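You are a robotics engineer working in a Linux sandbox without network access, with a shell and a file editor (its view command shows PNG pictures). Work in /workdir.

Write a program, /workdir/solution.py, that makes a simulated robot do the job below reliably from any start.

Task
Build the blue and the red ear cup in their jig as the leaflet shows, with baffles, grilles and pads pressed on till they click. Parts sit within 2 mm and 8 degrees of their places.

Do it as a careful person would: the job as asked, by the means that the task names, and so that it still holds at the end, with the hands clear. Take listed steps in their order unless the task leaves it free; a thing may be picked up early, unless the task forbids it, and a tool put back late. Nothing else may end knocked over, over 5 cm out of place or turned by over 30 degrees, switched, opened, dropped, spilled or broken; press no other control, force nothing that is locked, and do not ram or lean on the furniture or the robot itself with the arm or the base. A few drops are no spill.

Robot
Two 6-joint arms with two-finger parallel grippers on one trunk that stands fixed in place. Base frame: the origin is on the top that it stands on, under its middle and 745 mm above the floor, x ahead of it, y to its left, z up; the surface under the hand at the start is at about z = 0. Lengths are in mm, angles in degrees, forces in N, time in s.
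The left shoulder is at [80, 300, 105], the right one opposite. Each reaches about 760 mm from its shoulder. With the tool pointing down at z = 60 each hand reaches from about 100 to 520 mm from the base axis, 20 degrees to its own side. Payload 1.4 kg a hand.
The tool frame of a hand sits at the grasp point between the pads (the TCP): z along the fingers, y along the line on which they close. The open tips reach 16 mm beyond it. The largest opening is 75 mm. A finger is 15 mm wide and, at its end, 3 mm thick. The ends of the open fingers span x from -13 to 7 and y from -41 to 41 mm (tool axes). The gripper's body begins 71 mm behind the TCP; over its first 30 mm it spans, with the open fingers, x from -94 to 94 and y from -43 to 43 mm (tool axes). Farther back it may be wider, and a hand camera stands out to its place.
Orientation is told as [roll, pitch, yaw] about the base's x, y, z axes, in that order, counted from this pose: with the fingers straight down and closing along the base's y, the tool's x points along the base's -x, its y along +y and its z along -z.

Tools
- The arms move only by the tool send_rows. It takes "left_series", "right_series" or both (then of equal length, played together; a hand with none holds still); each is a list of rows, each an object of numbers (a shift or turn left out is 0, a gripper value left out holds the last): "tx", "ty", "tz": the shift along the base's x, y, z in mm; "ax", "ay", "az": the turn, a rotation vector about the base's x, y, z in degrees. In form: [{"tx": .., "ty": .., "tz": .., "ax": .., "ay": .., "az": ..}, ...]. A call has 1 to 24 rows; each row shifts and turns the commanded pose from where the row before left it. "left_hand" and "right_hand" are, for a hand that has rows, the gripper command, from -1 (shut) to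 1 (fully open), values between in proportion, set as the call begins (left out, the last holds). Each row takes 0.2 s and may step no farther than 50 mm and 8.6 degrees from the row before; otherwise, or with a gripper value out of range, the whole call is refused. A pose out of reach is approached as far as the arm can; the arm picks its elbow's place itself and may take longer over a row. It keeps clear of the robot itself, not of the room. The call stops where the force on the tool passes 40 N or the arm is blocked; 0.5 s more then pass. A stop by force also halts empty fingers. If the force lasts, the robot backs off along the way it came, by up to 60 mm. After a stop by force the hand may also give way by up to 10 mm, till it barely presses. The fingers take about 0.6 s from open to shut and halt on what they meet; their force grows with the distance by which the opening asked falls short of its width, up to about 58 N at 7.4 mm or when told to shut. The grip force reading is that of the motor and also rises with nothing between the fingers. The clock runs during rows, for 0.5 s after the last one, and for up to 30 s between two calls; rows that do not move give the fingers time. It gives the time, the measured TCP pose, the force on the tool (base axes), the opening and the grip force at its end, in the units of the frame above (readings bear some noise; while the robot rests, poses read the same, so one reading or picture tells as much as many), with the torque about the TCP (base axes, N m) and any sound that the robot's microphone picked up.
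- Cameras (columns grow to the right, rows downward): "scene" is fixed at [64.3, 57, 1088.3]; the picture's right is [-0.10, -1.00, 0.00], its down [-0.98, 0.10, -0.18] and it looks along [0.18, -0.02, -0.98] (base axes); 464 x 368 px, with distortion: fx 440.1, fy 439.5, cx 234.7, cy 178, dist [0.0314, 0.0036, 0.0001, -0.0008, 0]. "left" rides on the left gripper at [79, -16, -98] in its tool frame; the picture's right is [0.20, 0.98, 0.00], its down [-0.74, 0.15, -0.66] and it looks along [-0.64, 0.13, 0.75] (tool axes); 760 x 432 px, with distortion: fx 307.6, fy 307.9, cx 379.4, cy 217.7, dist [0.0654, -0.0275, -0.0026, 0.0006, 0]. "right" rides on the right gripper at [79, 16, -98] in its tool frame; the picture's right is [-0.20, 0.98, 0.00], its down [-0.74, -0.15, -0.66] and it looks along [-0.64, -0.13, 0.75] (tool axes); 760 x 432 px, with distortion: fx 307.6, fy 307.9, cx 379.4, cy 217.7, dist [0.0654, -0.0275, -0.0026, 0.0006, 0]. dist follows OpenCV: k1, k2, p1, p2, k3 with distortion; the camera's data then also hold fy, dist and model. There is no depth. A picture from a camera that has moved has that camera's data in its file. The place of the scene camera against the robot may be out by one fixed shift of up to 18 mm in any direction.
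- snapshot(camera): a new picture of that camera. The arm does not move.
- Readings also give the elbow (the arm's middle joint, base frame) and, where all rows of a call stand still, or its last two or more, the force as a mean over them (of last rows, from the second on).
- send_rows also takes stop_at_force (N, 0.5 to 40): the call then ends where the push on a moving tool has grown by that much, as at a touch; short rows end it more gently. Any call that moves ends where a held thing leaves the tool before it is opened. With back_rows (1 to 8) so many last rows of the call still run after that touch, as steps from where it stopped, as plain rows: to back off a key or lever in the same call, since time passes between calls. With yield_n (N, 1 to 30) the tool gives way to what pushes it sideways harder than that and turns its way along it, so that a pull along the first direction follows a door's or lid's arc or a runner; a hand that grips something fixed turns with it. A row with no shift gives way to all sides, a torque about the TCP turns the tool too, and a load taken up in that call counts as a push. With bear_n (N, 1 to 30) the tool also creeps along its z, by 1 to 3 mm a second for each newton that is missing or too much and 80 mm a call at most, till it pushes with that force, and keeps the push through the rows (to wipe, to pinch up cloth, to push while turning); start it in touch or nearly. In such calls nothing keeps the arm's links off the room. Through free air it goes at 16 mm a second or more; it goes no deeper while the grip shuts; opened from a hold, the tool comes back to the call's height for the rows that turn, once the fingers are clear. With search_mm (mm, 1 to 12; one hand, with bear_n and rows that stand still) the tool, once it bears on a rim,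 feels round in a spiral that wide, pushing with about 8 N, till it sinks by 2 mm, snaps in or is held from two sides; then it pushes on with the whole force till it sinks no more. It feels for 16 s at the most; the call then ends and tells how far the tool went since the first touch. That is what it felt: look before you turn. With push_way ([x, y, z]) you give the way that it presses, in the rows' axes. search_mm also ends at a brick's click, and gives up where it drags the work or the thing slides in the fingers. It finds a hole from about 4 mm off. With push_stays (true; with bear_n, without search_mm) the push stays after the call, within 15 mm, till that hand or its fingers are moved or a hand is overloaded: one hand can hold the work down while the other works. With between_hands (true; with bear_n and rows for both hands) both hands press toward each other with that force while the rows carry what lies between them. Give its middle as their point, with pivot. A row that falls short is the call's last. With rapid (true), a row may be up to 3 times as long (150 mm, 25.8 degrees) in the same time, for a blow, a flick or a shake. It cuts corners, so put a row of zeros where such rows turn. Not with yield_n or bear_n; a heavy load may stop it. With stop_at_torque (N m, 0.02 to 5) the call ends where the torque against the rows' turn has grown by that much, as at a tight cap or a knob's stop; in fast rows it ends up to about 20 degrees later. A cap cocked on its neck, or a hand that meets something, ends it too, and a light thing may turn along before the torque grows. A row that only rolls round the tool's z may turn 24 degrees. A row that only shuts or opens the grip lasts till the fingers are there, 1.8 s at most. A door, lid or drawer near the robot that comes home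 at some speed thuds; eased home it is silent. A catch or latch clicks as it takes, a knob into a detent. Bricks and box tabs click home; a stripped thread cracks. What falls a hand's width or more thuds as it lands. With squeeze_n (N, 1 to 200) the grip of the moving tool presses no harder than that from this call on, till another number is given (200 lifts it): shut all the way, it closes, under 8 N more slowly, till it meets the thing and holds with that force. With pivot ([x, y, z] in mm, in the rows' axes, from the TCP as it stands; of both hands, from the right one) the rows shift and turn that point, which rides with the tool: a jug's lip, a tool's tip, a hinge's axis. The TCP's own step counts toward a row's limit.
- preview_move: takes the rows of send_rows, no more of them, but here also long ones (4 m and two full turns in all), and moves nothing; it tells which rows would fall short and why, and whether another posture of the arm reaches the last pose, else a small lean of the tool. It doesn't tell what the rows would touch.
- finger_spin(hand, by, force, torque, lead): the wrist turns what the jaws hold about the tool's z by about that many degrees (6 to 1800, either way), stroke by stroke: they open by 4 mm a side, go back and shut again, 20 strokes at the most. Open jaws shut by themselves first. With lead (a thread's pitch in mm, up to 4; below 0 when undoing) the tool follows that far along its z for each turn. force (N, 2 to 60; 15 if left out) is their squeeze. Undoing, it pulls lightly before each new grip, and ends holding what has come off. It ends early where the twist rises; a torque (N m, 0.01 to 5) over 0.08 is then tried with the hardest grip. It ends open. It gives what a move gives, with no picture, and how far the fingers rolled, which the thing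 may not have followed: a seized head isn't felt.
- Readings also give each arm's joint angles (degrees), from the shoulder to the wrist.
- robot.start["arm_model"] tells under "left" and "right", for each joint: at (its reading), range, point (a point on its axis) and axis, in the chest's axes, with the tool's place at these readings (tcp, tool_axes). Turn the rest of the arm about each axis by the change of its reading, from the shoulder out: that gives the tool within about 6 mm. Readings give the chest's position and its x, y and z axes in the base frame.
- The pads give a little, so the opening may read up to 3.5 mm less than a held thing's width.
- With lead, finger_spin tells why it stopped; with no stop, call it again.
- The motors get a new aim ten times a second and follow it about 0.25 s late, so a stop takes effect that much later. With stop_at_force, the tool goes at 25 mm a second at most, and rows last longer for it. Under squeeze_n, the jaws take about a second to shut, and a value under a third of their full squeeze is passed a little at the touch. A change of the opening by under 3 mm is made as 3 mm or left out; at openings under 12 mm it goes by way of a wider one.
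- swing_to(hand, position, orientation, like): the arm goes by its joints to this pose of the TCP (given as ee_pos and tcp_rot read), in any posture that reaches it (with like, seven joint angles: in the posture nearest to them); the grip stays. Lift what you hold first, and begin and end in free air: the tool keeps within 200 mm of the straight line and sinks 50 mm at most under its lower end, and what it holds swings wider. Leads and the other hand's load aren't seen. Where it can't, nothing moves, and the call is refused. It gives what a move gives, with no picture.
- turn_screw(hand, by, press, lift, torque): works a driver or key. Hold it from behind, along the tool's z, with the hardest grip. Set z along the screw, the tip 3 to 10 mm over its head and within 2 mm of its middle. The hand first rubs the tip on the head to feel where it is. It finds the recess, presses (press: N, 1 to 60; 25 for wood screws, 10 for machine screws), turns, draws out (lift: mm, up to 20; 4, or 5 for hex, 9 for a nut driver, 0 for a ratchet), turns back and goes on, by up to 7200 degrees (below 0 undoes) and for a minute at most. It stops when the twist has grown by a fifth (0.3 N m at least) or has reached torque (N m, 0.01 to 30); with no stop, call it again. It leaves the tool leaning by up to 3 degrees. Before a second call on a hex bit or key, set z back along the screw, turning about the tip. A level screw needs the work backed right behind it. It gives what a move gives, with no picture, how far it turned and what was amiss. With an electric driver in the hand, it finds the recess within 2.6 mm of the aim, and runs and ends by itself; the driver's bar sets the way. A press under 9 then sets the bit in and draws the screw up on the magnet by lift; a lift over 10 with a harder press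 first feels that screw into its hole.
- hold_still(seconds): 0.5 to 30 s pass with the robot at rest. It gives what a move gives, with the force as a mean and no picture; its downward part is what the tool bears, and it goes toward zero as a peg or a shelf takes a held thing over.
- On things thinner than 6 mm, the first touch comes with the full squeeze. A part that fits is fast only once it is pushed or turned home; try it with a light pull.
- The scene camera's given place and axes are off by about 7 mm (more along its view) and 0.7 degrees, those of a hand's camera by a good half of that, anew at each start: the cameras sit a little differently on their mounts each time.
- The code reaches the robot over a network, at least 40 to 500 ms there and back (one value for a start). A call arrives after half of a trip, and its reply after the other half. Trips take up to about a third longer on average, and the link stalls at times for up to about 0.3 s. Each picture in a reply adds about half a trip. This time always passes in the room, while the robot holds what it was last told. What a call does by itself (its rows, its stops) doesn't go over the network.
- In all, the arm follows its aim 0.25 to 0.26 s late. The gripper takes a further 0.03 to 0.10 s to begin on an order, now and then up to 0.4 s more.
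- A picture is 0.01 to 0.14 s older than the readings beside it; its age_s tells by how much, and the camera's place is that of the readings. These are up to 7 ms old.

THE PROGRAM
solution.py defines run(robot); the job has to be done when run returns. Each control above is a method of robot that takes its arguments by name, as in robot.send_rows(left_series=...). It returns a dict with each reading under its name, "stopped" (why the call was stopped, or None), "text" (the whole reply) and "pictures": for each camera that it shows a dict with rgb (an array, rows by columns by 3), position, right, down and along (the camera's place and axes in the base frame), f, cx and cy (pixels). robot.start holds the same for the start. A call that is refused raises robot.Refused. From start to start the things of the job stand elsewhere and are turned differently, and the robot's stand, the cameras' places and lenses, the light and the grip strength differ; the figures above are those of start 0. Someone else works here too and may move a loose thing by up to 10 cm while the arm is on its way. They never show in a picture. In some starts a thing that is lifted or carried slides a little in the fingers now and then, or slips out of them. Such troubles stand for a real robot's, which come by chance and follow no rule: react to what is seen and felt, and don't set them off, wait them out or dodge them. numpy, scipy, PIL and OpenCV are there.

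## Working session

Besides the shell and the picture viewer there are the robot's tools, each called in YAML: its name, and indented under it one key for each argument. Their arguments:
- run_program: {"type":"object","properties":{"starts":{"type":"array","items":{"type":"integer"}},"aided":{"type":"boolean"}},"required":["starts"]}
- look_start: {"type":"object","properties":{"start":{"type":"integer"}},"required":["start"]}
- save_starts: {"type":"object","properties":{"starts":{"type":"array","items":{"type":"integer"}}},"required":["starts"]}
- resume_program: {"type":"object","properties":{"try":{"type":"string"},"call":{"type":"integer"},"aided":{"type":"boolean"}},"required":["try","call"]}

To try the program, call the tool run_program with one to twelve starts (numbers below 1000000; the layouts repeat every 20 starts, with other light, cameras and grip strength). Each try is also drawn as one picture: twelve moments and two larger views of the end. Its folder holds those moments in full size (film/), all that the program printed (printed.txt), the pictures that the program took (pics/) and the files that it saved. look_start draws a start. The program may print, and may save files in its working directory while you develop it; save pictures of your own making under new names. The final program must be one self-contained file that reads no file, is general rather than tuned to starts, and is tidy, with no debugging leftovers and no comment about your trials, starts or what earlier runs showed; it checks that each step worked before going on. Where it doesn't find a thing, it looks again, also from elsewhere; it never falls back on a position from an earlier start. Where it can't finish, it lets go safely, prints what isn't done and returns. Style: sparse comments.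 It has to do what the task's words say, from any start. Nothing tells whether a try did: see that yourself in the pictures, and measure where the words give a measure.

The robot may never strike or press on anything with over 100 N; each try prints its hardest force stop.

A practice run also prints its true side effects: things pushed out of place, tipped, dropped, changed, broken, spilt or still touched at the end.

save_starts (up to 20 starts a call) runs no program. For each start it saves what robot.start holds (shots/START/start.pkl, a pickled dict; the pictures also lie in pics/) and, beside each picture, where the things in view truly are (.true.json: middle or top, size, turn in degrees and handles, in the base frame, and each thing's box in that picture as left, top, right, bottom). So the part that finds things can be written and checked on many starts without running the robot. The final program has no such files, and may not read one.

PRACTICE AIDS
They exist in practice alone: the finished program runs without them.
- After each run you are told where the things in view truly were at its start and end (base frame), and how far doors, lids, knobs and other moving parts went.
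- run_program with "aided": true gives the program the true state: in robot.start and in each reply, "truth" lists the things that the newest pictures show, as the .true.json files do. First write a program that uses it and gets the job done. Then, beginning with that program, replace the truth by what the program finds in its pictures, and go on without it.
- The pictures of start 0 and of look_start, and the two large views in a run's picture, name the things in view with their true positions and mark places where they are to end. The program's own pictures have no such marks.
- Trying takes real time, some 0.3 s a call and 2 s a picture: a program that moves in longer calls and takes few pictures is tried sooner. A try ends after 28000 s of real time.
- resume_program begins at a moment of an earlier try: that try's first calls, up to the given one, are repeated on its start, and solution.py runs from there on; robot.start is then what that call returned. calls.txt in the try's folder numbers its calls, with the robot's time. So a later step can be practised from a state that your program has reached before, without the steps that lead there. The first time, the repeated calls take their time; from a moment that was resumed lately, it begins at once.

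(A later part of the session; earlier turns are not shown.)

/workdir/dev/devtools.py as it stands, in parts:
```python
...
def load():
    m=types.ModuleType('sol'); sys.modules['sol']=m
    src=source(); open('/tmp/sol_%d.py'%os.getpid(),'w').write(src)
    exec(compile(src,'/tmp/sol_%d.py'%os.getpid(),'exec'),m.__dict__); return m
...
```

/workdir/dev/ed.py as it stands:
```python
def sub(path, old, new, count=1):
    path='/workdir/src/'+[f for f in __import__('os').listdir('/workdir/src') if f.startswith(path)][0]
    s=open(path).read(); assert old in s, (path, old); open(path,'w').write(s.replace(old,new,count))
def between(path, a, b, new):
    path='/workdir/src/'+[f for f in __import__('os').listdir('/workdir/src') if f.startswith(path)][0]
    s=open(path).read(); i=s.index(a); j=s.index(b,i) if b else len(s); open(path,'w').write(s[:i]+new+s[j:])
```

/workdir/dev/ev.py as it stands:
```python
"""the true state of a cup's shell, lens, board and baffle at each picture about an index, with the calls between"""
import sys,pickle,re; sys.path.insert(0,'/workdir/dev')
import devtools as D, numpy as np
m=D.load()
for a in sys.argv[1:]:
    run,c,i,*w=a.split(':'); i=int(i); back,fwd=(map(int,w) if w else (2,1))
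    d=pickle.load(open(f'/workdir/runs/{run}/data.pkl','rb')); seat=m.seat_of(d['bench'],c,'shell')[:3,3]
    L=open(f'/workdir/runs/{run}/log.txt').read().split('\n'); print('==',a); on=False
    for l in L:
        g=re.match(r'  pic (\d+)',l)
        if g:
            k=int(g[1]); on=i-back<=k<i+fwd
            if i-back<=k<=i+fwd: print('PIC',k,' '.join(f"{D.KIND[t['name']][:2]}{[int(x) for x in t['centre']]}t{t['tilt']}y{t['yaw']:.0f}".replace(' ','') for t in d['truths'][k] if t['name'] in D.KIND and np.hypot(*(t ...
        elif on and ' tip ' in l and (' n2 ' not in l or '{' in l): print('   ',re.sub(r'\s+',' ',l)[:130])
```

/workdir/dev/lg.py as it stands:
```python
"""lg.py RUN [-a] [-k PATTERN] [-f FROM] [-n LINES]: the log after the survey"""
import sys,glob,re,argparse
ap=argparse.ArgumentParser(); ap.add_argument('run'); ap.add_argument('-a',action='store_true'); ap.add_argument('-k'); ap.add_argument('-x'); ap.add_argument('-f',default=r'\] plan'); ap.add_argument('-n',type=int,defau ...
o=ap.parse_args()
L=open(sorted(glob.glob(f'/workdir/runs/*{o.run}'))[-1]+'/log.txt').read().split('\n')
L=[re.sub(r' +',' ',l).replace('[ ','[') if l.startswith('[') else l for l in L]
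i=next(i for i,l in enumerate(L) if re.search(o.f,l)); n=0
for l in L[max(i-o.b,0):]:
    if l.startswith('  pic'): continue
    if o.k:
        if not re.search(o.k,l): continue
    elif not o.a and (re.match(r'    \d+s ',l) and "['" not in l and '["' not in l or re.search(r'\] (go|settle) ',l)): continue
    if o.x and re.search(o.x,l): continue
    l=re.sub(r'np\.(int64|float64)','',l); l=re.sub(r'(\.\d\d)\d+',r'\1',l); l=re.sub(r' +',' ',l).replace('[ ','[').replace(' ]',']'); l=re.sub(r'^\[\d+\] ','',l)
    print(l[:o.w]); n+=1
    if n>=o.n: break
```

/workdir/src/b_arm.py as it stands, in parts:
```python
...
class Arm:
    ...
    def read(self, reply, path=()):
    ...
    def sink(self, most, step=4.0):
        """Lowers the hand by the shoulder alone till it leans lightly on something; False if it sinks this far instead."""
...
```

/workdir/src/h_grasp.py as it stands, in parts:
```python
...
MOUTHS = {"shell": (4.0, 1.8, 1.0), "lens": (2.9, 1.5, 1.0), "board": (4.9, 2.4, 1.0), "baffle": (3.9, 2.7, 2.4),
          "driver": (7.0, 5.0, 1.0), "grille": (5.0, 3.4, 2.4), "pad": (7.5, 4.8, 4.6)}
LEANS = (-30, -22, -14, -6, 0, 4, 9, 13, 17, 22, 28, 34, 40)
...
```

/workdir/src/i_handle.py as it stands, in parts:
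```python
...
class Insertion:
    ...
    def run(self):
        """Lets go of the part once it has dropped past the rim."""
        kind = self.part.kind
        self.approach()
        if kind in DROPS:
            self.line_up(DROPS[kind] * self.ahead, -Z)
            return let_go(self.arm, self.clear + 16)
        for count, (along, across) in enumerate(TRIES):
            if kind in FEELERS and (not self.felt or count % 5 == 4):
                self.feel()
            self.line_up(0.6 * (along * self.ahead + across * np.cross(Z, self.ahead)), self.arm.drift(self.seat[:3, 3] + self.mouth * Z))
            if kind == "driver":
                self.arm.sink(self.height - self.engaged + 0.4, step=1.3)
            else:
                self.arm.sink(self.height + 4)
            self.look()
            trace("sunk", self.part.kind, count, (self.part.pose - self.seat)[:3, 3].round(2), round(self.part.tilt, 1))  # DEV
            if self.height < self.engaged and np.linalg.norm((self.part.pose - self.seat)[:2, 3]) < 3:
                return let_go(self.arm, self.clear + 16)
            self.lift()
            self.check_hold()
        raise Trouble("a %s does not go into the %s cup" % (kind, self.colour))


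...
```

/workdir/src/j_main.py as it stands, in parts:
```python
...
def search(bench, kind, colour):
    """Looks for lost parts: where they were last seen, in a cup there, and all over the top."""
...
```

run_program:
  starts: [84,85,86,87]
  aided: true

```text
start 84: the program ran to its end; ended at 1398 s after 903 calls; force stops 0; side effects: none; picture: runs/041_start84/film.png
truly, at the start (base frame, mm): cup shell middle [419.0, 285.0, 18.0], turned -146.0 degrees; lamp lens middle [195.0, 476.0, 5.0], turned -136.0 degrees; round lamp board middle [359.0, 100.0, 7.0], turned 154.0 degrees; speaker driver middle [426.0, 79.0, 6.0], turned 145.0 degrees; cup shell middle [505.0, -350.0, 12.0], turned 104.0 degrees; lamp lens middle [273.0, -152.0, 11.0], turned 136.0 degrees; round lamp board middle [399.0, 3.0, 7.0], turned -69.0 degrees; speaker driver middle [360.0, -133.0, 12.0], turned 147.0 degrees; baffle ring middle [399.0, 411.0, 18.0], turned -87.0 degrees; speaker grille middle [317.0, 415.0, 16.0], turned -90.0 degrees; ear pad middle [424.0, 169.0, 8.0], turned -165.0 degrees; baffle ring middle [399.0, -280.0, 18.0], turned -90.0 degrees; speaker grille middle [347.0, -212.0, 10.0], turned -85.0 degrees; ear pad middle [174.0, -283.0, 8.0], turned -88.0 degrees; small driver carton middle [657.0, -405.0, 50.0], turned -95.0 degrees; leaflet middle [613.0, -43.0, 133.0], turned -86.0 degrees
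truly, at the end (base frame, mm): cup shell middle [297.0, 118.0, 20.0], turned 174.0 degrees; cup shell middle [297.0, 12.0, 20.0], turned -114.0 degrees; baffle ring middle [297.0, 118.0, 33.0], turned -139.0 degrees; speaker grille middle [297.0, 118.0, 41.0], turned -143.0 degrees; ear pad middle [297.0, 118.0, 46.0], turned -127.0 degrees; baffle ring middle [297.0, 12.0, 33.0], turned -43.0 degrees; speaker grille middle [297.0, 12.0, 41.0], turned -49.0 degrees; ear pad middle [297.0, 12.0, 46.0], turned -72.0 degrees; small driver carton middle [657.0, -405.0, 50.0], turned -95.0 degrees
Both cups are built.

start 85: the program ran to its end; ended at 1266 s after 1075 calls; force stops 0; side effects: none; picture: runs/041_start85/film.png
truly, at the start (base frame, mm): cup shell middle [572.0, 313.0, 12.0], turned -57.0 degrees; lamp lens middle [210.0, 97.0, 5.0], turned -33.0 degrees; round lamp board middle [466.0, 206.0, 7.0], turned -140.0 degrees; speaker driver middle [286.0, 61.0, 14.0], turned -159.0 degrees; cup shell middle [287.0, -120.0, 18.0], turned 118.0 degrees; round lamp board middle [259.0, -21.0, 15.0], turned 90.0 degrees; speaker driver middle [470.0, 42.0, 6.0], turned -160.0 degrees; baffle ring middle [399.0, 410.0, 18.0], turned -90.0 degrees; speaker grille middle [374.0, 316.0, 10.0], turned -101.0 degrees; ear pad middle [438.0, 126.0, 8.0], turned 63.0 degrees; baffle ring middle [399.0, -280.0, 18.0], turned -90.0 degrees; speaker grille middle [317.0, -285.0, 16.0], turned -90.0 degrees; ear pad middle [179.0, -159.0, 8.0], turned 80.0 degrees; small driver carton middle [657.0, -405.0, 50.0], turned -95.0 degrees; leaflet middle [627.0, 26.0, 133.0], turned -92.0 degrees; small pad carton middle [657.0, 545.0,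 50.0], turned -92.0 degrees
truly, at the end (base frame, mm): cup shell middle [297.0, 117.0, 20.0], turned 8.0 degrees; cup shell middle [297.0, 12.0, 20.0], turned 124.0 degrees; baffle ring middle [297.0, 117.0, 33.0], turned -146.0 degrees; speaker grille middle [297.0, 117.0, 41.0], turned -140.0 degrees; ear pad middle [297.0, 117.0, 46.0], turned 59.0 degrees; baffle ring middle [297.0, 12.0, 33.0], turned -38.0 degrees; speaker grille middle [297.0, 12.0, 41.0], turned -40.0 degrees; ear pad middle [297.0, 12.0, 46.0], turned 105.0 degrees; small driver carton middle [657.0, -405.0, 50.0], turned -95.0 degrees
Trying again: a board is not where it was
Trying again: the fingers do not get down to a driver
Both cups are built.

start 86: the program ran to its end; ended at 1259 s after 969 calls; force stops 0; side effects: none; picture: runs/041_start86/film.png
truly, at the start (base frame, mm): cup shell middle [436.0, -60.0, 12.0], turned 65.0 degrees; lamp lens middle [350.0, 365.0, 5.0], turned -68.0 degrees; round lamp board middle [133.0, 183.0, 7.0], turned 55.0 degrees; speaker driver middle [200.0, -48.0, 6.0], turned 8.0 degrees; cup shell middle [437.0, -174.0, 12.0], turned -123.0 degrees; lamp lens middle [251.0, -47.0, 13.0], turned -127.0 degrees; round lamp board middle [297.0, -100.0, 15.0], turned -156.0 degrees; speaker driver middle [373.0, -305.0, 12.0], turned 157.0 degrees; baffle ring middle [399.0, 260.0, 18.0], turned -90.0 degrees; speaker grille middle [317.0, 265.0, 16.0], turned -90.0 degrees; ear pad middle [338.0, 119.0, 14.0], turned 171.0 degrees; baffle ring middle [399.0, -430.0, 18.0], turned -90.0 degrees; speaker grille middle [317.0, -435.0, 16.0], turned -90.0 degrees; ear pad middle [167.0, -222.0, 8.0], turned -26.0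 degrees; small pad carton middle [657.0, 395.0, 50.0], turned -92.0 degrees; leaflet middle [605.0, -6.0, 133.0], turned -87.0 degrees
truly, at the end (base frame, mm): cup shell middle [297.0, -33.0, 20.0], turned 44.0 degrees; cup shell middle [296.0, -137.0, 20.0], turned -161.0 degrees; baffle ring middle [297.0, -33.0, 33.0], turned -145.0 degrees; speaker grille middle [297.0, -33.0, 41.0], turned -147.0 degrees; ear pad middle [297.0, -33.0, 46.0], turned 148.0 degrees; baffle ring middle [296.0, -137.0, 33.0], turned -43.0 degrees; speaker grille middle [296.0, -137.0, 41.0], turned -32.0 degrees; ear pad middle [296.0, -137.0, 46.0], turned 22.0 degrees; small pad carton middle [657.0, 395.0, 50.0], turned -92.0 degrees
Trying again: there is no clear way to a board
Both cups are built.

start 87: the program ran to its end; ended at 1355 s after 865 calls; force stops 0; side effects: none; picture: runs/041_start87/film.png
truly, at the start (base frame, mm): cup shell middle [462.0, 224.0, 15.0], turned -27.0 degrees; lamp lens middle [391.0, 20.0, 5.0], turned -7.0 degrees; round lamp board middle [432.0, 119.0, 7.0], turned 48.0 degrees; speaker driver middle [255.0, 180.0, 9.0], turned -82.0 degrees; cup shell middle [245.0, -89.0, 12.0], turned -146.0 degrees; lamp lens middle [469.0, -129.0, 5.0], turned 105.0 degrees; round lamp board middle [173.0, -214.0, 7.0], turned -18.0 degrees; speaker driver middle [417.0, -59.0, 6.0], turned 140.0 degrees; baffle ring middle [398.0, 409.0, 18.0], turned -88.0 degrees; speaker grille middle [317.0, 415.0, 16.0], turned -90.0 degrees; ear pad middle [423.0, 317.0, 14.0], turned 16.0 degrees; baffle ring middle [399.0, -280.0, 18.0], turned -90.0 degrees; speaker grille middle [379.0, -199.0, 10.0], turned -117.0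 degrees; ear pad middle [195.0, 50.0, 8.0], turned 81.0 degrees; small driver carton middle [657.0, -405.0, 50.0], turned -95.0 degrees; leaflet middle [618.0, 26.0, 133.0], turned -91.0 degrees
truly, at the end (base frame, mm): cup shell middle [297.0, 117.0, 20.0], turned 44.0 degrees; cup shell middle [296.0, 13.0, 20.0], turned -140.0 degrees; baffle ring middle [297.0, 117.0, 33.0], turned -136.0 degrees; speaker grille middle [297.0, 117.0, 41.0], turned -157.0 degrees; ear pad middle [297.0, 117.0, 46.0], turned -22.0 degrees; baffle ring middle [296.0, 13.0, 33.0], turned -38.0 degrees; speaker grille middle [296.0, 13.0, 41.0], turned -83.0 degrees; ear pad middle [296.0, 13.0, 46.0], turned 93.0 degrees; small driver carton middle [657.0, -405.0, 50.0], turned -95.0 degrees
Both cups are built.
```

```bash
cd /workdir; python dev/fin.py 041; L=2 python dev/jolt2.py 041; python dev/ins.py 041_ | grep -v "shell\|lens\|aside" | cut -c1-200
```

```text
041_start84 blue: sh le bo91 ba dr gr pa | red: sh le bo-87 ba dr gr pa
041_start85 blue: sh le bo-91 ba dr gr pa | red: sh le bo87 ba dr gr pa
041_start86 blue: sh le bo88 ba dr gr pa | red: sh le bo89 ba dr gr pa
041_start87 blue: sh le bo94 ba dr gr pa | red: sh le bo90 ba dr gr pa
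041_start87:blue:127 driver ['hand'] {'shell': 3.0, 'lens': 4.0, 'board': 4.0} tilt 0 0
041_start84
 board blue l f0.4.. h0.3 r(-0.3,0.1,t0) 76s
 board red l f-0.3... h0.3 r(-0.5,-0.4,t0) 108s
 baffle blue l.. r(-0.2,1.3,t1) <snap 23> r(-0.2,0.3,t0) 76s
 baffle red r S. r(-0.7,2.0,t0) <snap 28> r(-0.5,2.3,t0) 86s
 driver blue l f-0.8. h2.0 r(0.0,1.1,t0) 74s
 driver red r S f-1.3.. h3.5 r(0.5,0.8,t0) 84s
 grille blue l.. r(0.1,1.6,t0) <snap 28> r(-0.0,0.5,t0) 77s
 grille red r S S. r(0.3,0.8,t0) <snap 28> r(0.2,0.4,t0) 82s
 pad blue l S.. r(0.1,2.6,t0) <snap 28> r(-0.0,1.2,t0) 101s
 pad red r. r(0.7,5.4,t1) r(0.8,3.8,t0) r(0.5,0.8,t0) <snap 23> r(0.6,1.7,t0) 113s end 1398
041_start85
 board blue l !a board is not where it was 103s
 board blue l f1.1.. h0.1 r(-0.3,-0.5,t0) 60s
 board red r f0.9. h-0.1 r(0.3,-0.3,t0) 52s
 baffle blue l.... r(0.4,0.5,t2) <snap 24> r(0.0,-0.2,t0) 74s
 baffle red r. r(0.2,0.2,t1) <snap 28> r(0.1,-0.1,t0) 60s
 driver blue l !the fingers do not get down to a driver 48s
 driver blue l f0.4. h3.7 r(-0.2,0.8,t0) 68s
 driver red r f-1.0... h2.1 r(0.4,0.2,t0) 68s
 grille blue l. r(-0.0,1.7,t0) <snap 23> r(0.0,0.7,t0) 53s
 grille red r S. r(0.1,1.4,t0) <snap 24> r(0.1,0.7,t0) 56s
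 pad blue l S. r(-0.1,1.8,t0) <snap 27> r(-0.1,0.3,t0) 58s
 pad red l S... r(-0.0,4.7,t1) <snap 24> r(0.3,3.5,t1) 58s end 1266
041_start86
 board blue r !there is no clear way to a board 5s
 board blue l f-1.9....... h-0.1 r(-0.3,-0.3,t0) 83s
 board red r f0.3.. h0.2 r(0.5,-0.0,t0) 67s
 baffle blue l... r(-0.2,0.9,t0) <snap 29> r(-0.5,-0.3,t0) 89s
 baffle red r.. r(-0.4,0.6,t0) <snap 22> r(0.2,-0.5,t0) 62s
 driver blue r f-1.1.. h2.2 r(0.6,1.1,t0) 65s
 driver red r f-1.8. h4.7 r(0.0,0.6,t0) 57s
 grille blue l...... r(0.2,2.3,t0) <snap 24> r(-0.2,0.8,t0) 97s
 grille red r. r(-0.2,0.9,t0) <snap 22> r(-0.1,0.7,t0) 60s
 pad blue l S... r(0.0,1.9,t0) <snap 27> r(0.1,0.5,t0) 87s
 pad red r. r(0.0,1.1,t0) <snap 23> r(-0.1,0.2,t0) 60s end 1259
041_start87
 board blue l f-0.3. h0.2 r(-0.7,0.4,t0) 81s
 board red r f1.4. h-0.1 r(0.1,-0.3,t0) 65s
 baffle blue l.. r(-0.2,0.4,t2) <snap 28> r(-0.1,0.0,t0) 75s
 baffle red r... r(0.2,0.2,t0) <snap 21> r(0.1,-0.6,t0) 86s
 driver blue l S f-0.6.. h3.2 r(-0.2,1.2,t0) 74s
 driver red r f-1.8.. h1.5 r(0.1,0.2,t0) 89s
 grille blue l. r(0.0,2.1,t0) <snap 22> r(-0.1,0.7,t0) 73s
 grille red r.. r(-0.2,1.9,t0) <snap 29> r(0.0,0.6,t0) 115s
 pad blue l S... r(-0.2,3.7,t1) <snap 22> r(-0.1,1.7,t0) 91s
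 pad red l S. r(-0.1,2.2,t0) <snap 27> r(0.0,1.3,t0) 72s end 1355
```

```bash
cd /workdir; python dev/ev.py 041_start87:blue:127:2:0 040_start80:blue:143:2:0 | cut -c1-220; python dev/lg.py 041_start85 -k 'TROUBLE|settle|plan driver|miss' -f 'plan driver' -n 12 -w 200;  python dev/lg.py 041_start86 -a -f 'plan board blue' -n 12 -w 200
```

```text
== 041_start87:blue:127:2:0
PIC 125 sh[296,118,20]t0y41 le[296,118,14]t0y-6 bo[296,118,21]t0y90 dr[296,118,45]t0y-44 ba[296,118,33]t0y-138
     903s l n3 tip [297.2 115.1 43.3] F [-2.9 1.7 0.2] gap 38.9 
     904s l n3 tip [297.2 114.9 43. ] F [-0.7 0.2 1.9] gap 38.9 
     906s l n3 tip [296.7 115.4 40.4] F [-2.9 1.3 1.4] gap 38.9 
     908s l n3 tip [296.9 115.2 40.1] F [-2. 0.6 1.6] gap 38.9 
     909s l n3 tip [296.4 115.6 37.7] F [-3. 2.6 0.2] gap 38.9 
PIC 126 sh[296,118,20]t1y41 le[296,118,14]t1y-7 bo[295,118,21]t1y89 dr[296,118,39]t1y-44 ba[296,118,33]t1y-139
     913s l n4 tip [296.5 116. 37.6] F [-0.6 -0.8 -1.4] gap 45.7 {'left_hand': 0.22666666666666657} 
     915s l n6 tip [296.8 115.7 60.1] F [-0.1 -1.2 -3.1] gap 45.7 
PIC 127 sh[297,117,20]t0y44 le[297,117,14]t0y-3 bo[297,117,21]t0y93 dr[297,117,36]t0y-42 ba[297,117,33]t0y-136
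== 040_start80:blue:143:2:0
PIC 141 sh[296,18,20]t0y-48 le[296,18,14]t0y-14 bo[296,18,21]t0y-89 dr[295,18,47]t2y136 ba[296,18,33]t0y-138
     751s l n5 tip [297.9 13.9 41.1] F [-0.7 1.9 2. ] gap 38.6 
     752s l n5 tip [298.2 14.2 37.3] F [-4.8 5.4 2.6] gap 38.6 
     754s l n5 tip [298.1 14.1 37.3] F [-4.1 3.7 3.7] gap 38.6 
PIC 142 sh[296,18,20]t0y-48 le[296,18,14]t0y-14 bo[296,18,21]t0y-89 dr[296,18,38]t3y136 ba[296,18,33]t0y-138
     757s l n4 tip [298.8 15.6 37.3] F [-3. 2.1 -1.5] gap 45.6 {'left_hand': 0.22666666666666657} 
     759s l n6 tip [297.6 16.8 56.7] F [-0.3 0. -3.1] gap 45.6 
PIC 143 sh[297,17,20]t0y-46 le[297,17,14]t0y-12 bo[297,18,21]t0y-87 dr[297,18,36]t0y137 ba[297,17,33]t0y-136
plan driver blue [472. 41. 6.] 2.9 ('left', (0), 13)
settle left 9 [-1.34 0.47 -5.5 0.67 -0.62 -1.21]
settle left 9 [0.33 -0.47 2.93 0.57 -0.89 -0.29]
TROUBLE the fingers do not get down to a driver
plan driver blue [473. 41. 6.] 4.4 ('left', (285), 17)
settle left 9 [1.49 -0.85 1.29 -0.51 -0.54 -0.1]
miss [-1.4 0.9 -1.2 0.5 0.5 0.1]
settle left 9 [-1.94 -2.4 0.15 -0.16 -0.13 -0.4]
settle left 2 [0.19 0.32 -0.21 -0.17 -0.15 0.]
settle left 2 [0.13 -0.17 0.08 -0.32 -0.48 -0.95]
plan driver red [185. 20. 5.] 1.3 ('right', (75), 4)
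settle right 1 [0.18 0.14 0.26 -0.23 0.11 -0.49]
plan board blue [135. 185. 9.] 3.0 ('right', 0, 9)
go right [133. 184. 66.] 3.64 None
go right [133. 184. 58.] 6.70 None
go right [133. 184. 50.] 9.31 None
TROUBLE there is no clear way to a board
step board blue call 393
 532s r n12 tip [231.4 -422.1 125.9] F [-0.3 -0.5 -3.1] gap 23.9 
go right [232. -420. 140.] 7.26 10
plan board blue [135. 185. 9.] 3.1 ('left', 180, 4)
 537s l n14 tip [197.9 235. 82.8] F [2.8 -1.8 1.9] gap 23.9 {'left_hand': -0.38} 
 540s l n11 tip [134.6 184.4 50.8] F [1.7 -2. 2.4] gap 23.9 {'left_hand': -0.38} 
go left [134. 186. 66.] 22.14 23
```

```bash
cd /workdir; cat src/g_survey.py
```

```text
# ---------------------------------------------------------------- getting about

AROUND = unit(np.array([[x, y, z] for x in (-1, 0, 1) for y in (-1, 0, 1) for z in (-1, 0, 1) if x or y or z], float))
FINGER_SKIN = np.array([[x, y, z] for z in (16, 13, 9, 4, -3, -11.5, -20, -30, -43)
                        for x in np.linspace(-6.5 - 0.874 * (16 - z), 6, 5)
                        for y in (0, np.interp(-z, [-16, 11.5, 43], [2.8, 7.6, 20.6]))])
HAND_SKIN = np.vstack([[[x, y, z] for x in (-94, -70, -46, -23, 0) for y in (-44, -22, 0, 22, 44) for z in (-71, -100)],
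                       ring(44, -130, 12) - 44 * X, [79, 0, -104] + AROUND * [28, 44, 28]])


def finger_skin(gap):
    return np.vstack([finger_points(FINGER_SKIN, gap, side) for side in (1, -1)])


def hand_skin(gap):
    return np.vstack([HAND_SKIN, [[x, side * (gap / 2 + 27), -72] for x in (-94, -70, -46, -23, 4) for side in (1, -1)]])


def arm_skin(arm, angles):
    """Points on the wrist and the links."""
    pivots = arm.chain(angles)[2]
    balls = [(pivots[5], 42), (pivots[4], 55), (pivots[3], 50), (pivots[2], 50)]
    balls += [(pivots[2] + t * (pivots[3] - pivots[2]), 40) for t in (0.25, 0.5, 0.75)]
    return np.vstack([middle + radius * AROUND for middle, radius in balls])


class Bench:
    """The two arms, what is known about the things before them, and ways that keep clear of them."""

    def __init__(self, robot):
        self.robot = robot
        self.arms = [Arm(robot, side) for side in ("left", "right")]
        self.jig = None
        self.ground = Ground(frame(p=(245, 0, JIG_TOP)), doubt=135)
        self.pictures, self.parts, self.covered, self.lost, self.failed = [], [], [], [], []

    def other(self, arm):
        return self.arms[1 - self.arms.index(arm)]

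    def room_at(self, points, leave_out=()):
        """The least distance of these points from the parts."""
        room = 12.0
        low, high = points.min(0) - 45, points.max(0) + 45
        for part in self.parts:
            if part not in leave_out and np.all(part.pose[:3, 3] > low) and np.all(part.pose[:3, 3] < high):
                room = min(room, part.shape.distance(apply(inverse(part.pose), points)).min())
        return room

    def bulk_clears(self, points, leave_out=(), narrowly=False):
        heights = self.ground.at(self.ground.snug if narrowly else self.ground.padded, points)
        return np.all(points[:, 2] > heights + 8) and self.room_at(points, leave_out) > 6

    def posture_clears(self, arm, angles, gap, room):
        tool, held = arm.pose_at(angles), [arm.held] if arm.held else []
        bulk = np.vstack([apply(tool, hand_skin(gap)), arm_skin(arm, angles)])
        tips = [finger_skin(gap)] + [apply(arm.in_hand, part.shape.rims[::3, :3]) for part in held]
        other = self.other(arm)
        near = np.linalg.norm(bulk[:, None] - apply(other.pose, [[0, 0, -20], [-40, 0, -100], [70, 0, -100], [-70, 0, -170]]), axis=-1)
        tips = apply(tool, np.vstack(tips))
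        return (near.min() > 80 and self.bulk_clears(bulk, held) and self.room_at(tips, held) > room
                and np.all(tips[:, 2] > np.maximum(self.ground.at(self.ground.padded, tips) + room, 3 * room)))

    def raised(self, arm, angles, by):
        """A posture about so much higher, and drawn in a little."""
        start = arm.pose_at(angles)
        return arm.nearest(shifted(start, by * (Z - 0.15 * unit((start[:3, 3] - arm.foot) * [1, 1, 0]))), angles)

    def route(self, arm, angles, gap):
        """The lowest way by the joints to a posture that keeps clear of everything, or None."""
        heights = [arm.chain(a)[0][2, 3] for a in (arm.angles, angles)]
        lowest = max(70, min(heights))
        for level in [lowest] + [z for z in (85, 100, 120, 150, 200) if z > lowest + 8]:
            ends = [self.raised(arm, a, level - z) if level > z + 3 else a for a, z in zip((arm.angles, angles), heights)]
            across = arm.sweep(*ends)
            fine = ends[0] + np.linspace(0, 1, 2 * len(across) + 1)[1:-1, None] * (ends[1] - ends[0])
            if all(self.posture_clears(arm, a, gap, 11) for a in fine):
                path = (arm.sweep(arm.angles, ends[0]) if ends[0] is not arm.angles else []) + across
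                path += arm.sweep(ends[1], angles) if ends[1] is not angles else []
                if arm.allowed(arm.aims_for(path)[0]):
                    return path
        return None

    def reach(self, arm, target, like=None):
        """Joint angles for a pose and their distance from the joints' ends."""
        if like is None:
            out = target[:3, 3] - arm.foot
            bearing = np.degrees(np.arctan2(out[1], out[0]))
            twist = (np.degrees(np.arctan2(-target[0, 1], target[1, 1])) - bearing + 180) % 360 - 180
            if abs(twist) > 135 or np.hypot(*out[:2]) > 680:
                return arm.angles, -99.0
            like = np.array([bearing * arm.axes[0, 2], 35, 85, 55, 90, twist * np.sign(arm.axes[5, 2])])
        return arm.solve(target, like)

    def go(self, arm, target, gap=None):
        """Takes the hand to a pose over the top; False if there is no clear way."""
        if any(each.unsure for each in self.arms):
            for each in self.arms:
                each.regain()
        arm.local = np.eye(4)
        angles, margin = self.reach(arm, target)
        widest, path = max(arm.gap, gap or 0), None
        if margin > 1.5 and self.posture_clears(arm, angles, widest, 0):
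            arm.widen(widest)
            path = self.route(arm, angles, widest)
        if path:
            arm.run(path, gap=gap, rest=2)
        trace("go", arm.side, target[:3, 3].round(), margin, path and len(path))  # DEV
        return bool(path)

    def visit(self, arm, distance, bearing, height, twist, lean, gap=None):
        """Goes to a place given from the arm's foot, or as near to it as there is room."""
        for back in range(4):
            inward = max(bearing, 0) * back / 3
            way = turn(Z * (bearing - inward) * arm.sign)
            target = frame(way @ turn(-Y * (lean + 4 * back)) @ hand_axes(min(twist + inward, 90) * arm.sign),
                           arm.foot + way @ [max(distance - 18 * back, 190), 0, height])
            if self.go(arm, target, gap):
                return True
        return False

    def park(self, arm):
        if arm.parked is not arm.angles and self.visit(arm, *PARKING):
            arm.parked = arm.angles


# Places to look from, for the left arm: distance and bearing from its foot, height, the hand's turn, its lean.
OVERVIEW = [(300, -25, 185, -10, 10), (250, -50, 175, 0, 6), (290, -35, 170, -35, 6), (330, -15, 165, -50, 8)]
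ROUND = [(260, -40, 150, -85, 0), (200, -65, 150, -10, 0), (190, -25, 150, 0, 0), (190, 15, 150, 0, 0),
         (200, 55, 150, 0, 0), (270, 40, 150, 75, 0), (330, 30, 165, 0, 8), (350, 0, 165, 0, 10),
         (350, -25, 165, 20, 10), (350, -45, 165, 25, 10), (300, 5, 150, -80, 0), (300, -10, 150, 80, 0)]
PARKING = (210, 35, 140, 0, 0)
# Views of the jig for the calibration: the hand's offset along its heading, height, turn and lean.
JIG_VIEWS = [(30, 110, 0, 0), (40, 130, 50, 4), (-20, 90, 10, 22), (40, 130, -50, 4), (30, 150, -15, 18), (10, 85, 80, 0)]


def view_jig(bench, picture, rough):
    """Measures the jig in a picture, for the calibration."""
    if rough:
        score, guess = spot_jig(picture)
        if score < 0.015:
            return None
        pose, information, count, share = fit_jig(picture, guess, (12, 8, 5, 3, 2, 2), [20, 20, 20, 5, 5, 5])
    else:
        pose, information, count, share = fit_jig(picture, bench.jig, (8, 5, 3, 2, 2), [5, 5, 5, 1.5, 1.5, 1.5])
    trace("jig", picture.arm.side, rough and round(score, 3), count, round(share, 2), pose[:3, 3].round(1), turn_of(pose[:3, :3]).round(1))  # DEV
    if count < 90 or share < 0.45:
        return None
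    picture.jig_view = (inverse(picture.pose) @ pose, information)
    return pose


def get_bearings(bench, arm):
    """Finds the fingers and the jig with this arm's camera and calibrates the arm."""
    taken = [arm.look() for station in OVERVIEW if bench.visit(arm, *station, gap=FULL_GAP)]
    find_camera_mount(arm, taken)
    for picture in taken:
        picture.update()
    found = [view_jig(bench, picture, True) for picture in taken]
    for station in ROUND[:3] + ROUND[7:]:
        if all(pose is None for pose in found) and bench.visit(arm, *station, gap=0):
            taken.append(arm.look())
            found.append(view_jig(bench, taken[-1], True))
    found = [pose for pose in found if pose is not None]
    if not found:
        raise Trouble("the jig was not found")
    if bench.jig is None:
        bench.jig = frame(turn(Z * turn_of(found[0][:3, :3])[2]), np.r_[found[0][:2, 3], JIG_TOP])
    bench.pictures += taken
    bench.jig = calibrate(bench.arms, bench.pictures, bench.jig)
    bench.ground = Ground(bench.jig, doubt=10)
    out = bench.jig[:3, 3] - arm.foot
    bearing = np.degrees(np.arctan2(out[1], out[0])) * arm.sign
    for ahead, height, twist, lean in JIG_VIEWS:
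        place = out + turn(Z * (bearing + twist) * arm.sign) @ (ahead * X)
        if bench.visit(arm, min(np.hypot(*place[:2]), 400), np.degrees(np.arctan2(place[1], place[0])) * arm.sign,
                       height, twist, lean, gap=0):
            picture = arm.look()
            bench.pictures.append(picture)
            if view_jig(bench, picture, False) is None:
                view_jig(bench, picture, True)
            bench.jig = calibrate(bench.arms, bench.pictures, bench.jig)
    balance_colours(arm, [p for p in bench.pictures if p.arm is arm and p.jig_view is not None], bench.jig)


def look_round(bench, arm):
    taken = [arm.look() for station in ROUND if bench.visit(arm, *station, gap=0)]
    bench.park(arm)
    return taken
```

```bash
cd /workdir; python dev/lg.py 041_start85 -a -f 'plan driver' -n 36 -w 120 | grep -v sight | tail -28; python - <<'EOF'
import sys; sys.path.insert(0,'dev')
import devtools as D, pickle, numpy as np, re
m=D.load(); np.set_printoptions(precision=2,suppress=True,linewidth=200)
d=pickle.load(open('runs/041_start85/data.pkl','rb'))
L=open('runs/041_start85/log.txt').read(); L=L[L.index('plan driver'):]; t=int(re.search(r'\n\s+(\d+)s ',L)[1])
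for s in d['sends']:
    if t+13<s[6]<t+45 and s[0]=='left': print(round(s[6]),'moved',s[3]-s[2],'change',2*(s[1]-s[2]-m.FRICTION.mean(0)),s[3][1:4])
EOF
```

```text
 873s l n4 tip [228. 419.5 125.7] F [-2.2 -0.7 -1.9] gap 53.8 {'left_hand': 0.43} 
 876s l n14 tip [473.1 113.6 76.9] F [-11.2 4.3 -3.7] gap 53.8 {'left_hand': 0.43} 
 878s l n5 tip [470. 36.2 56.3] F [0.6 -1.9 1.5] gap 53.8 {'left_hand': 0.43} 
go left [470. 41. 63.] 5.45 17
 880s l n6 tip [475.5 39.8 21.4] F [-3.2 0.9 2.] gap 53.8 
 881s l n3 tip [476.4 42.6 15.7] F [6.8 -3.3 1.8] gap 53.8 
 882s l n2 tip [477.3 39.9 12.2] F [-5. 2.3 -1.8] gap 53.8 
 883s l n2 tip [476.6 40.6 11.2] F [-4.9 4. -0.5] gap 53.8 
 884s l n2 tip [477.5 39.5 13.9] F [-8.1 5.2 -2.6] gap 53.8 
 885s l n2 tip [477.1 40.3 12.5] F [-8.8 4.9 -3.5] gap 53.8 
 886s l n2 tip [477.1 41.1 12.] F [-9.6 5.4 -3.] gap 53.8 
 887s l n2 tip [475.4 40.6 12.3] F [-5.5 3.2 -3.2] gap 53.8 
 888s l n2 tip [474.4 41.9 10.8] F [-7. 4.1 -1.9] gap 53.8 
 889s l n2 tip [475.9 40.8 11.] F [-7.6 4.7 -1.9] gap 53.8 
 890s l n2 tip [476.5 40.7 13.1] F [-4.2 2.8 -1.2] gap 53.8 
regained left [0. 0. 0.] [-0.01 0.05 -0.09 0.04 0. -0.01]
settle left 9 [-1.34 0.47 -5.5 0.67 -0.62 -1.21]
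 892s l n2 tip [474.9 44.1 4.7] F [9. -4.9 1.8] gap 53.8 
 893s l n2 tip [474.4 41.6 4.7] F [4.2 -2.7 0.5] gap 53.8 
 894s l n2 tip [474.5 41.2 4.8] F [2.6 -1.4 0.6] gap 53.8 
 895s l n2 tip [474.4 41.6 5.] F [4.7 -2.6 0.8] gap 53.8 
 896s l n2 tip [475. 41.8 6.6] F [-0.4 0.4 0.] gap 53.8 
 897s l n2 tip [474.4 42.2 7.] F [1.5 -2.1 0.6] gap 53.8 
 898s l n2 tip [476.1 41. 6.1] F [7.7 -6.1 1.7] gap 53.8 
 900s l n2 tip [474.2 42.1 4.9] F [5.8 -2.9 1.9] gap 53.8 
 900s l n2 tip [474.7 41.5 5.1] F [7.8 -5. 0.7] gap 53.8 
 902s l n2 tip [474.8 41.6 4.6] F [1.8 -1.1 0.] gap 53.8 
regained left [0. 0. 0.] [-0.02 -0.01 -0. 0. 0. 0.03]
884 moved [-0.01  0.21 -0.98  0.53  0.02  0.29] change [0.   0.27 0.21 0.   0.   0.08] [57.96 39.3  75.63]
885 moved [-0.03  0.3  -0.29  0.32  0.01 -0.  ] change [0.   0.43 0.43 0.   0.   0.  ] [58.26 39.01 75.94]
886 moved [-0.09  0.33 -0.51  0.44 -0.11  0.01] change [ 0.    0.36  0.3   0.   -0.06  0.  ] [58.6  38.49 76.38]
887 moved [ 0.02 -0.13  0.21  0.15 -0.3  -0.03] change [ 0.    0.35  0.2   0.   -0.25  0.  ] [58.47 38.71 76.53]
888 moved [ 0.05  0.2  -0.08  0.22  0.01 -0.87] change [ 0.    0.49 -0.   -0.15  0.   -0.67] [58.67 38.62 76.75]
889 moved [ 0.05 -0.   -0.04 -0.34  0.    0.28] change [ 0.    0.33 -0.   -0.3   0.    0.17] [58.67 38.58 76.4 ]
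890 moved [ 0.01  0.27 -0.98  0.63 -0.02 -0.17] change [ 0.    0.36 -0.    0.    0.   -0.07] [58.94 37.6  77.04]
892 moved [ 0.17 -0.7   3.16 -2.04  0.52 -1.08] change [ 1.14 -3.45  7.26 -5.01  2.8  -3.12] [58.19 40.86 74.96]
893 moved [-0.11  0.14 -0.23 -0.03 -0.5   0.15] change [ 0.   -0.17 -0.26  0.   -0.57  0.2 ] [58.33 40.63 74.93]
894 moved [-0.04  0.06 -0.13  0.08 -0.02  0.02] change [ 0.   -0.26 -0.07  0.    0.   -0.02] [58.39 40.5  75.01]
895 moved [ 0.02 -0.06  0.08 -0.05  0.   -0.59] change [ 0.   -0.26 -0.06  0.    0.   -0.33] [58.33 40.59 74.96]
896 moved [-0.06 -0.13 -0.15  0.09  0.   -0.03] change [ 0.   -0.22 -0.09  0.    0.    0.  ] [58.2  40.44 75.05]
897 moved [-0.07 -0.03 -0.04  0.27  0.01  0.92] change [ 0.   -0.   -0.19  0.14  0.    0.65] [58.17 40.4  75.31]
898 moved [-0.03 -0.17  0.58 -0.84 -0.01  0.51] change [ 0.   -0.   -0.13 -0.06  0.    0.48] [58.   40.98 74.48]
900 moved [ 0.01  0.03  0.21  0.19 -0.2  -1.02] change [ 0.   -0.   -0.28  0.36 -0.2  -0.63] [58.04 41.19 74.67]
900 moved [ 0.07 -0.08  0.1  -0.22  0.01  0.12] change [ 0.   -0.18 -0.19  0.   -0.07  0.  ] [57.95 41.29 74.45]
902 moved [ 0.02  0.15 -0.22  0.12 -0.02  0.11] change [ 0.   -0.26 -0.    0.    0.    0.09] [58.11 41.07 74.57]
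905 moved [ -0.3    2.79 -17.17  13.04  -0.11  -0.31] change [ -1.42   1.7  -30.52  25.61  -1.58  -1.62] [60.9 23.9 87.6]
```

```bash
cd /workdir; PYTHONPATH=dev python - <<'EOF'
from ed import *
sub('h','"driver": (7.0, 5.0, 1.0)','"driver": (7.0, 5.8, 1.0)')
sub('i','self.arm.sink(self.height - self.engaged + 0.4, step=1.3)','self.arm.sink(self.height - self.engaged + 0.3, step=1.1)')
EOF
```

```text
(no output)
```

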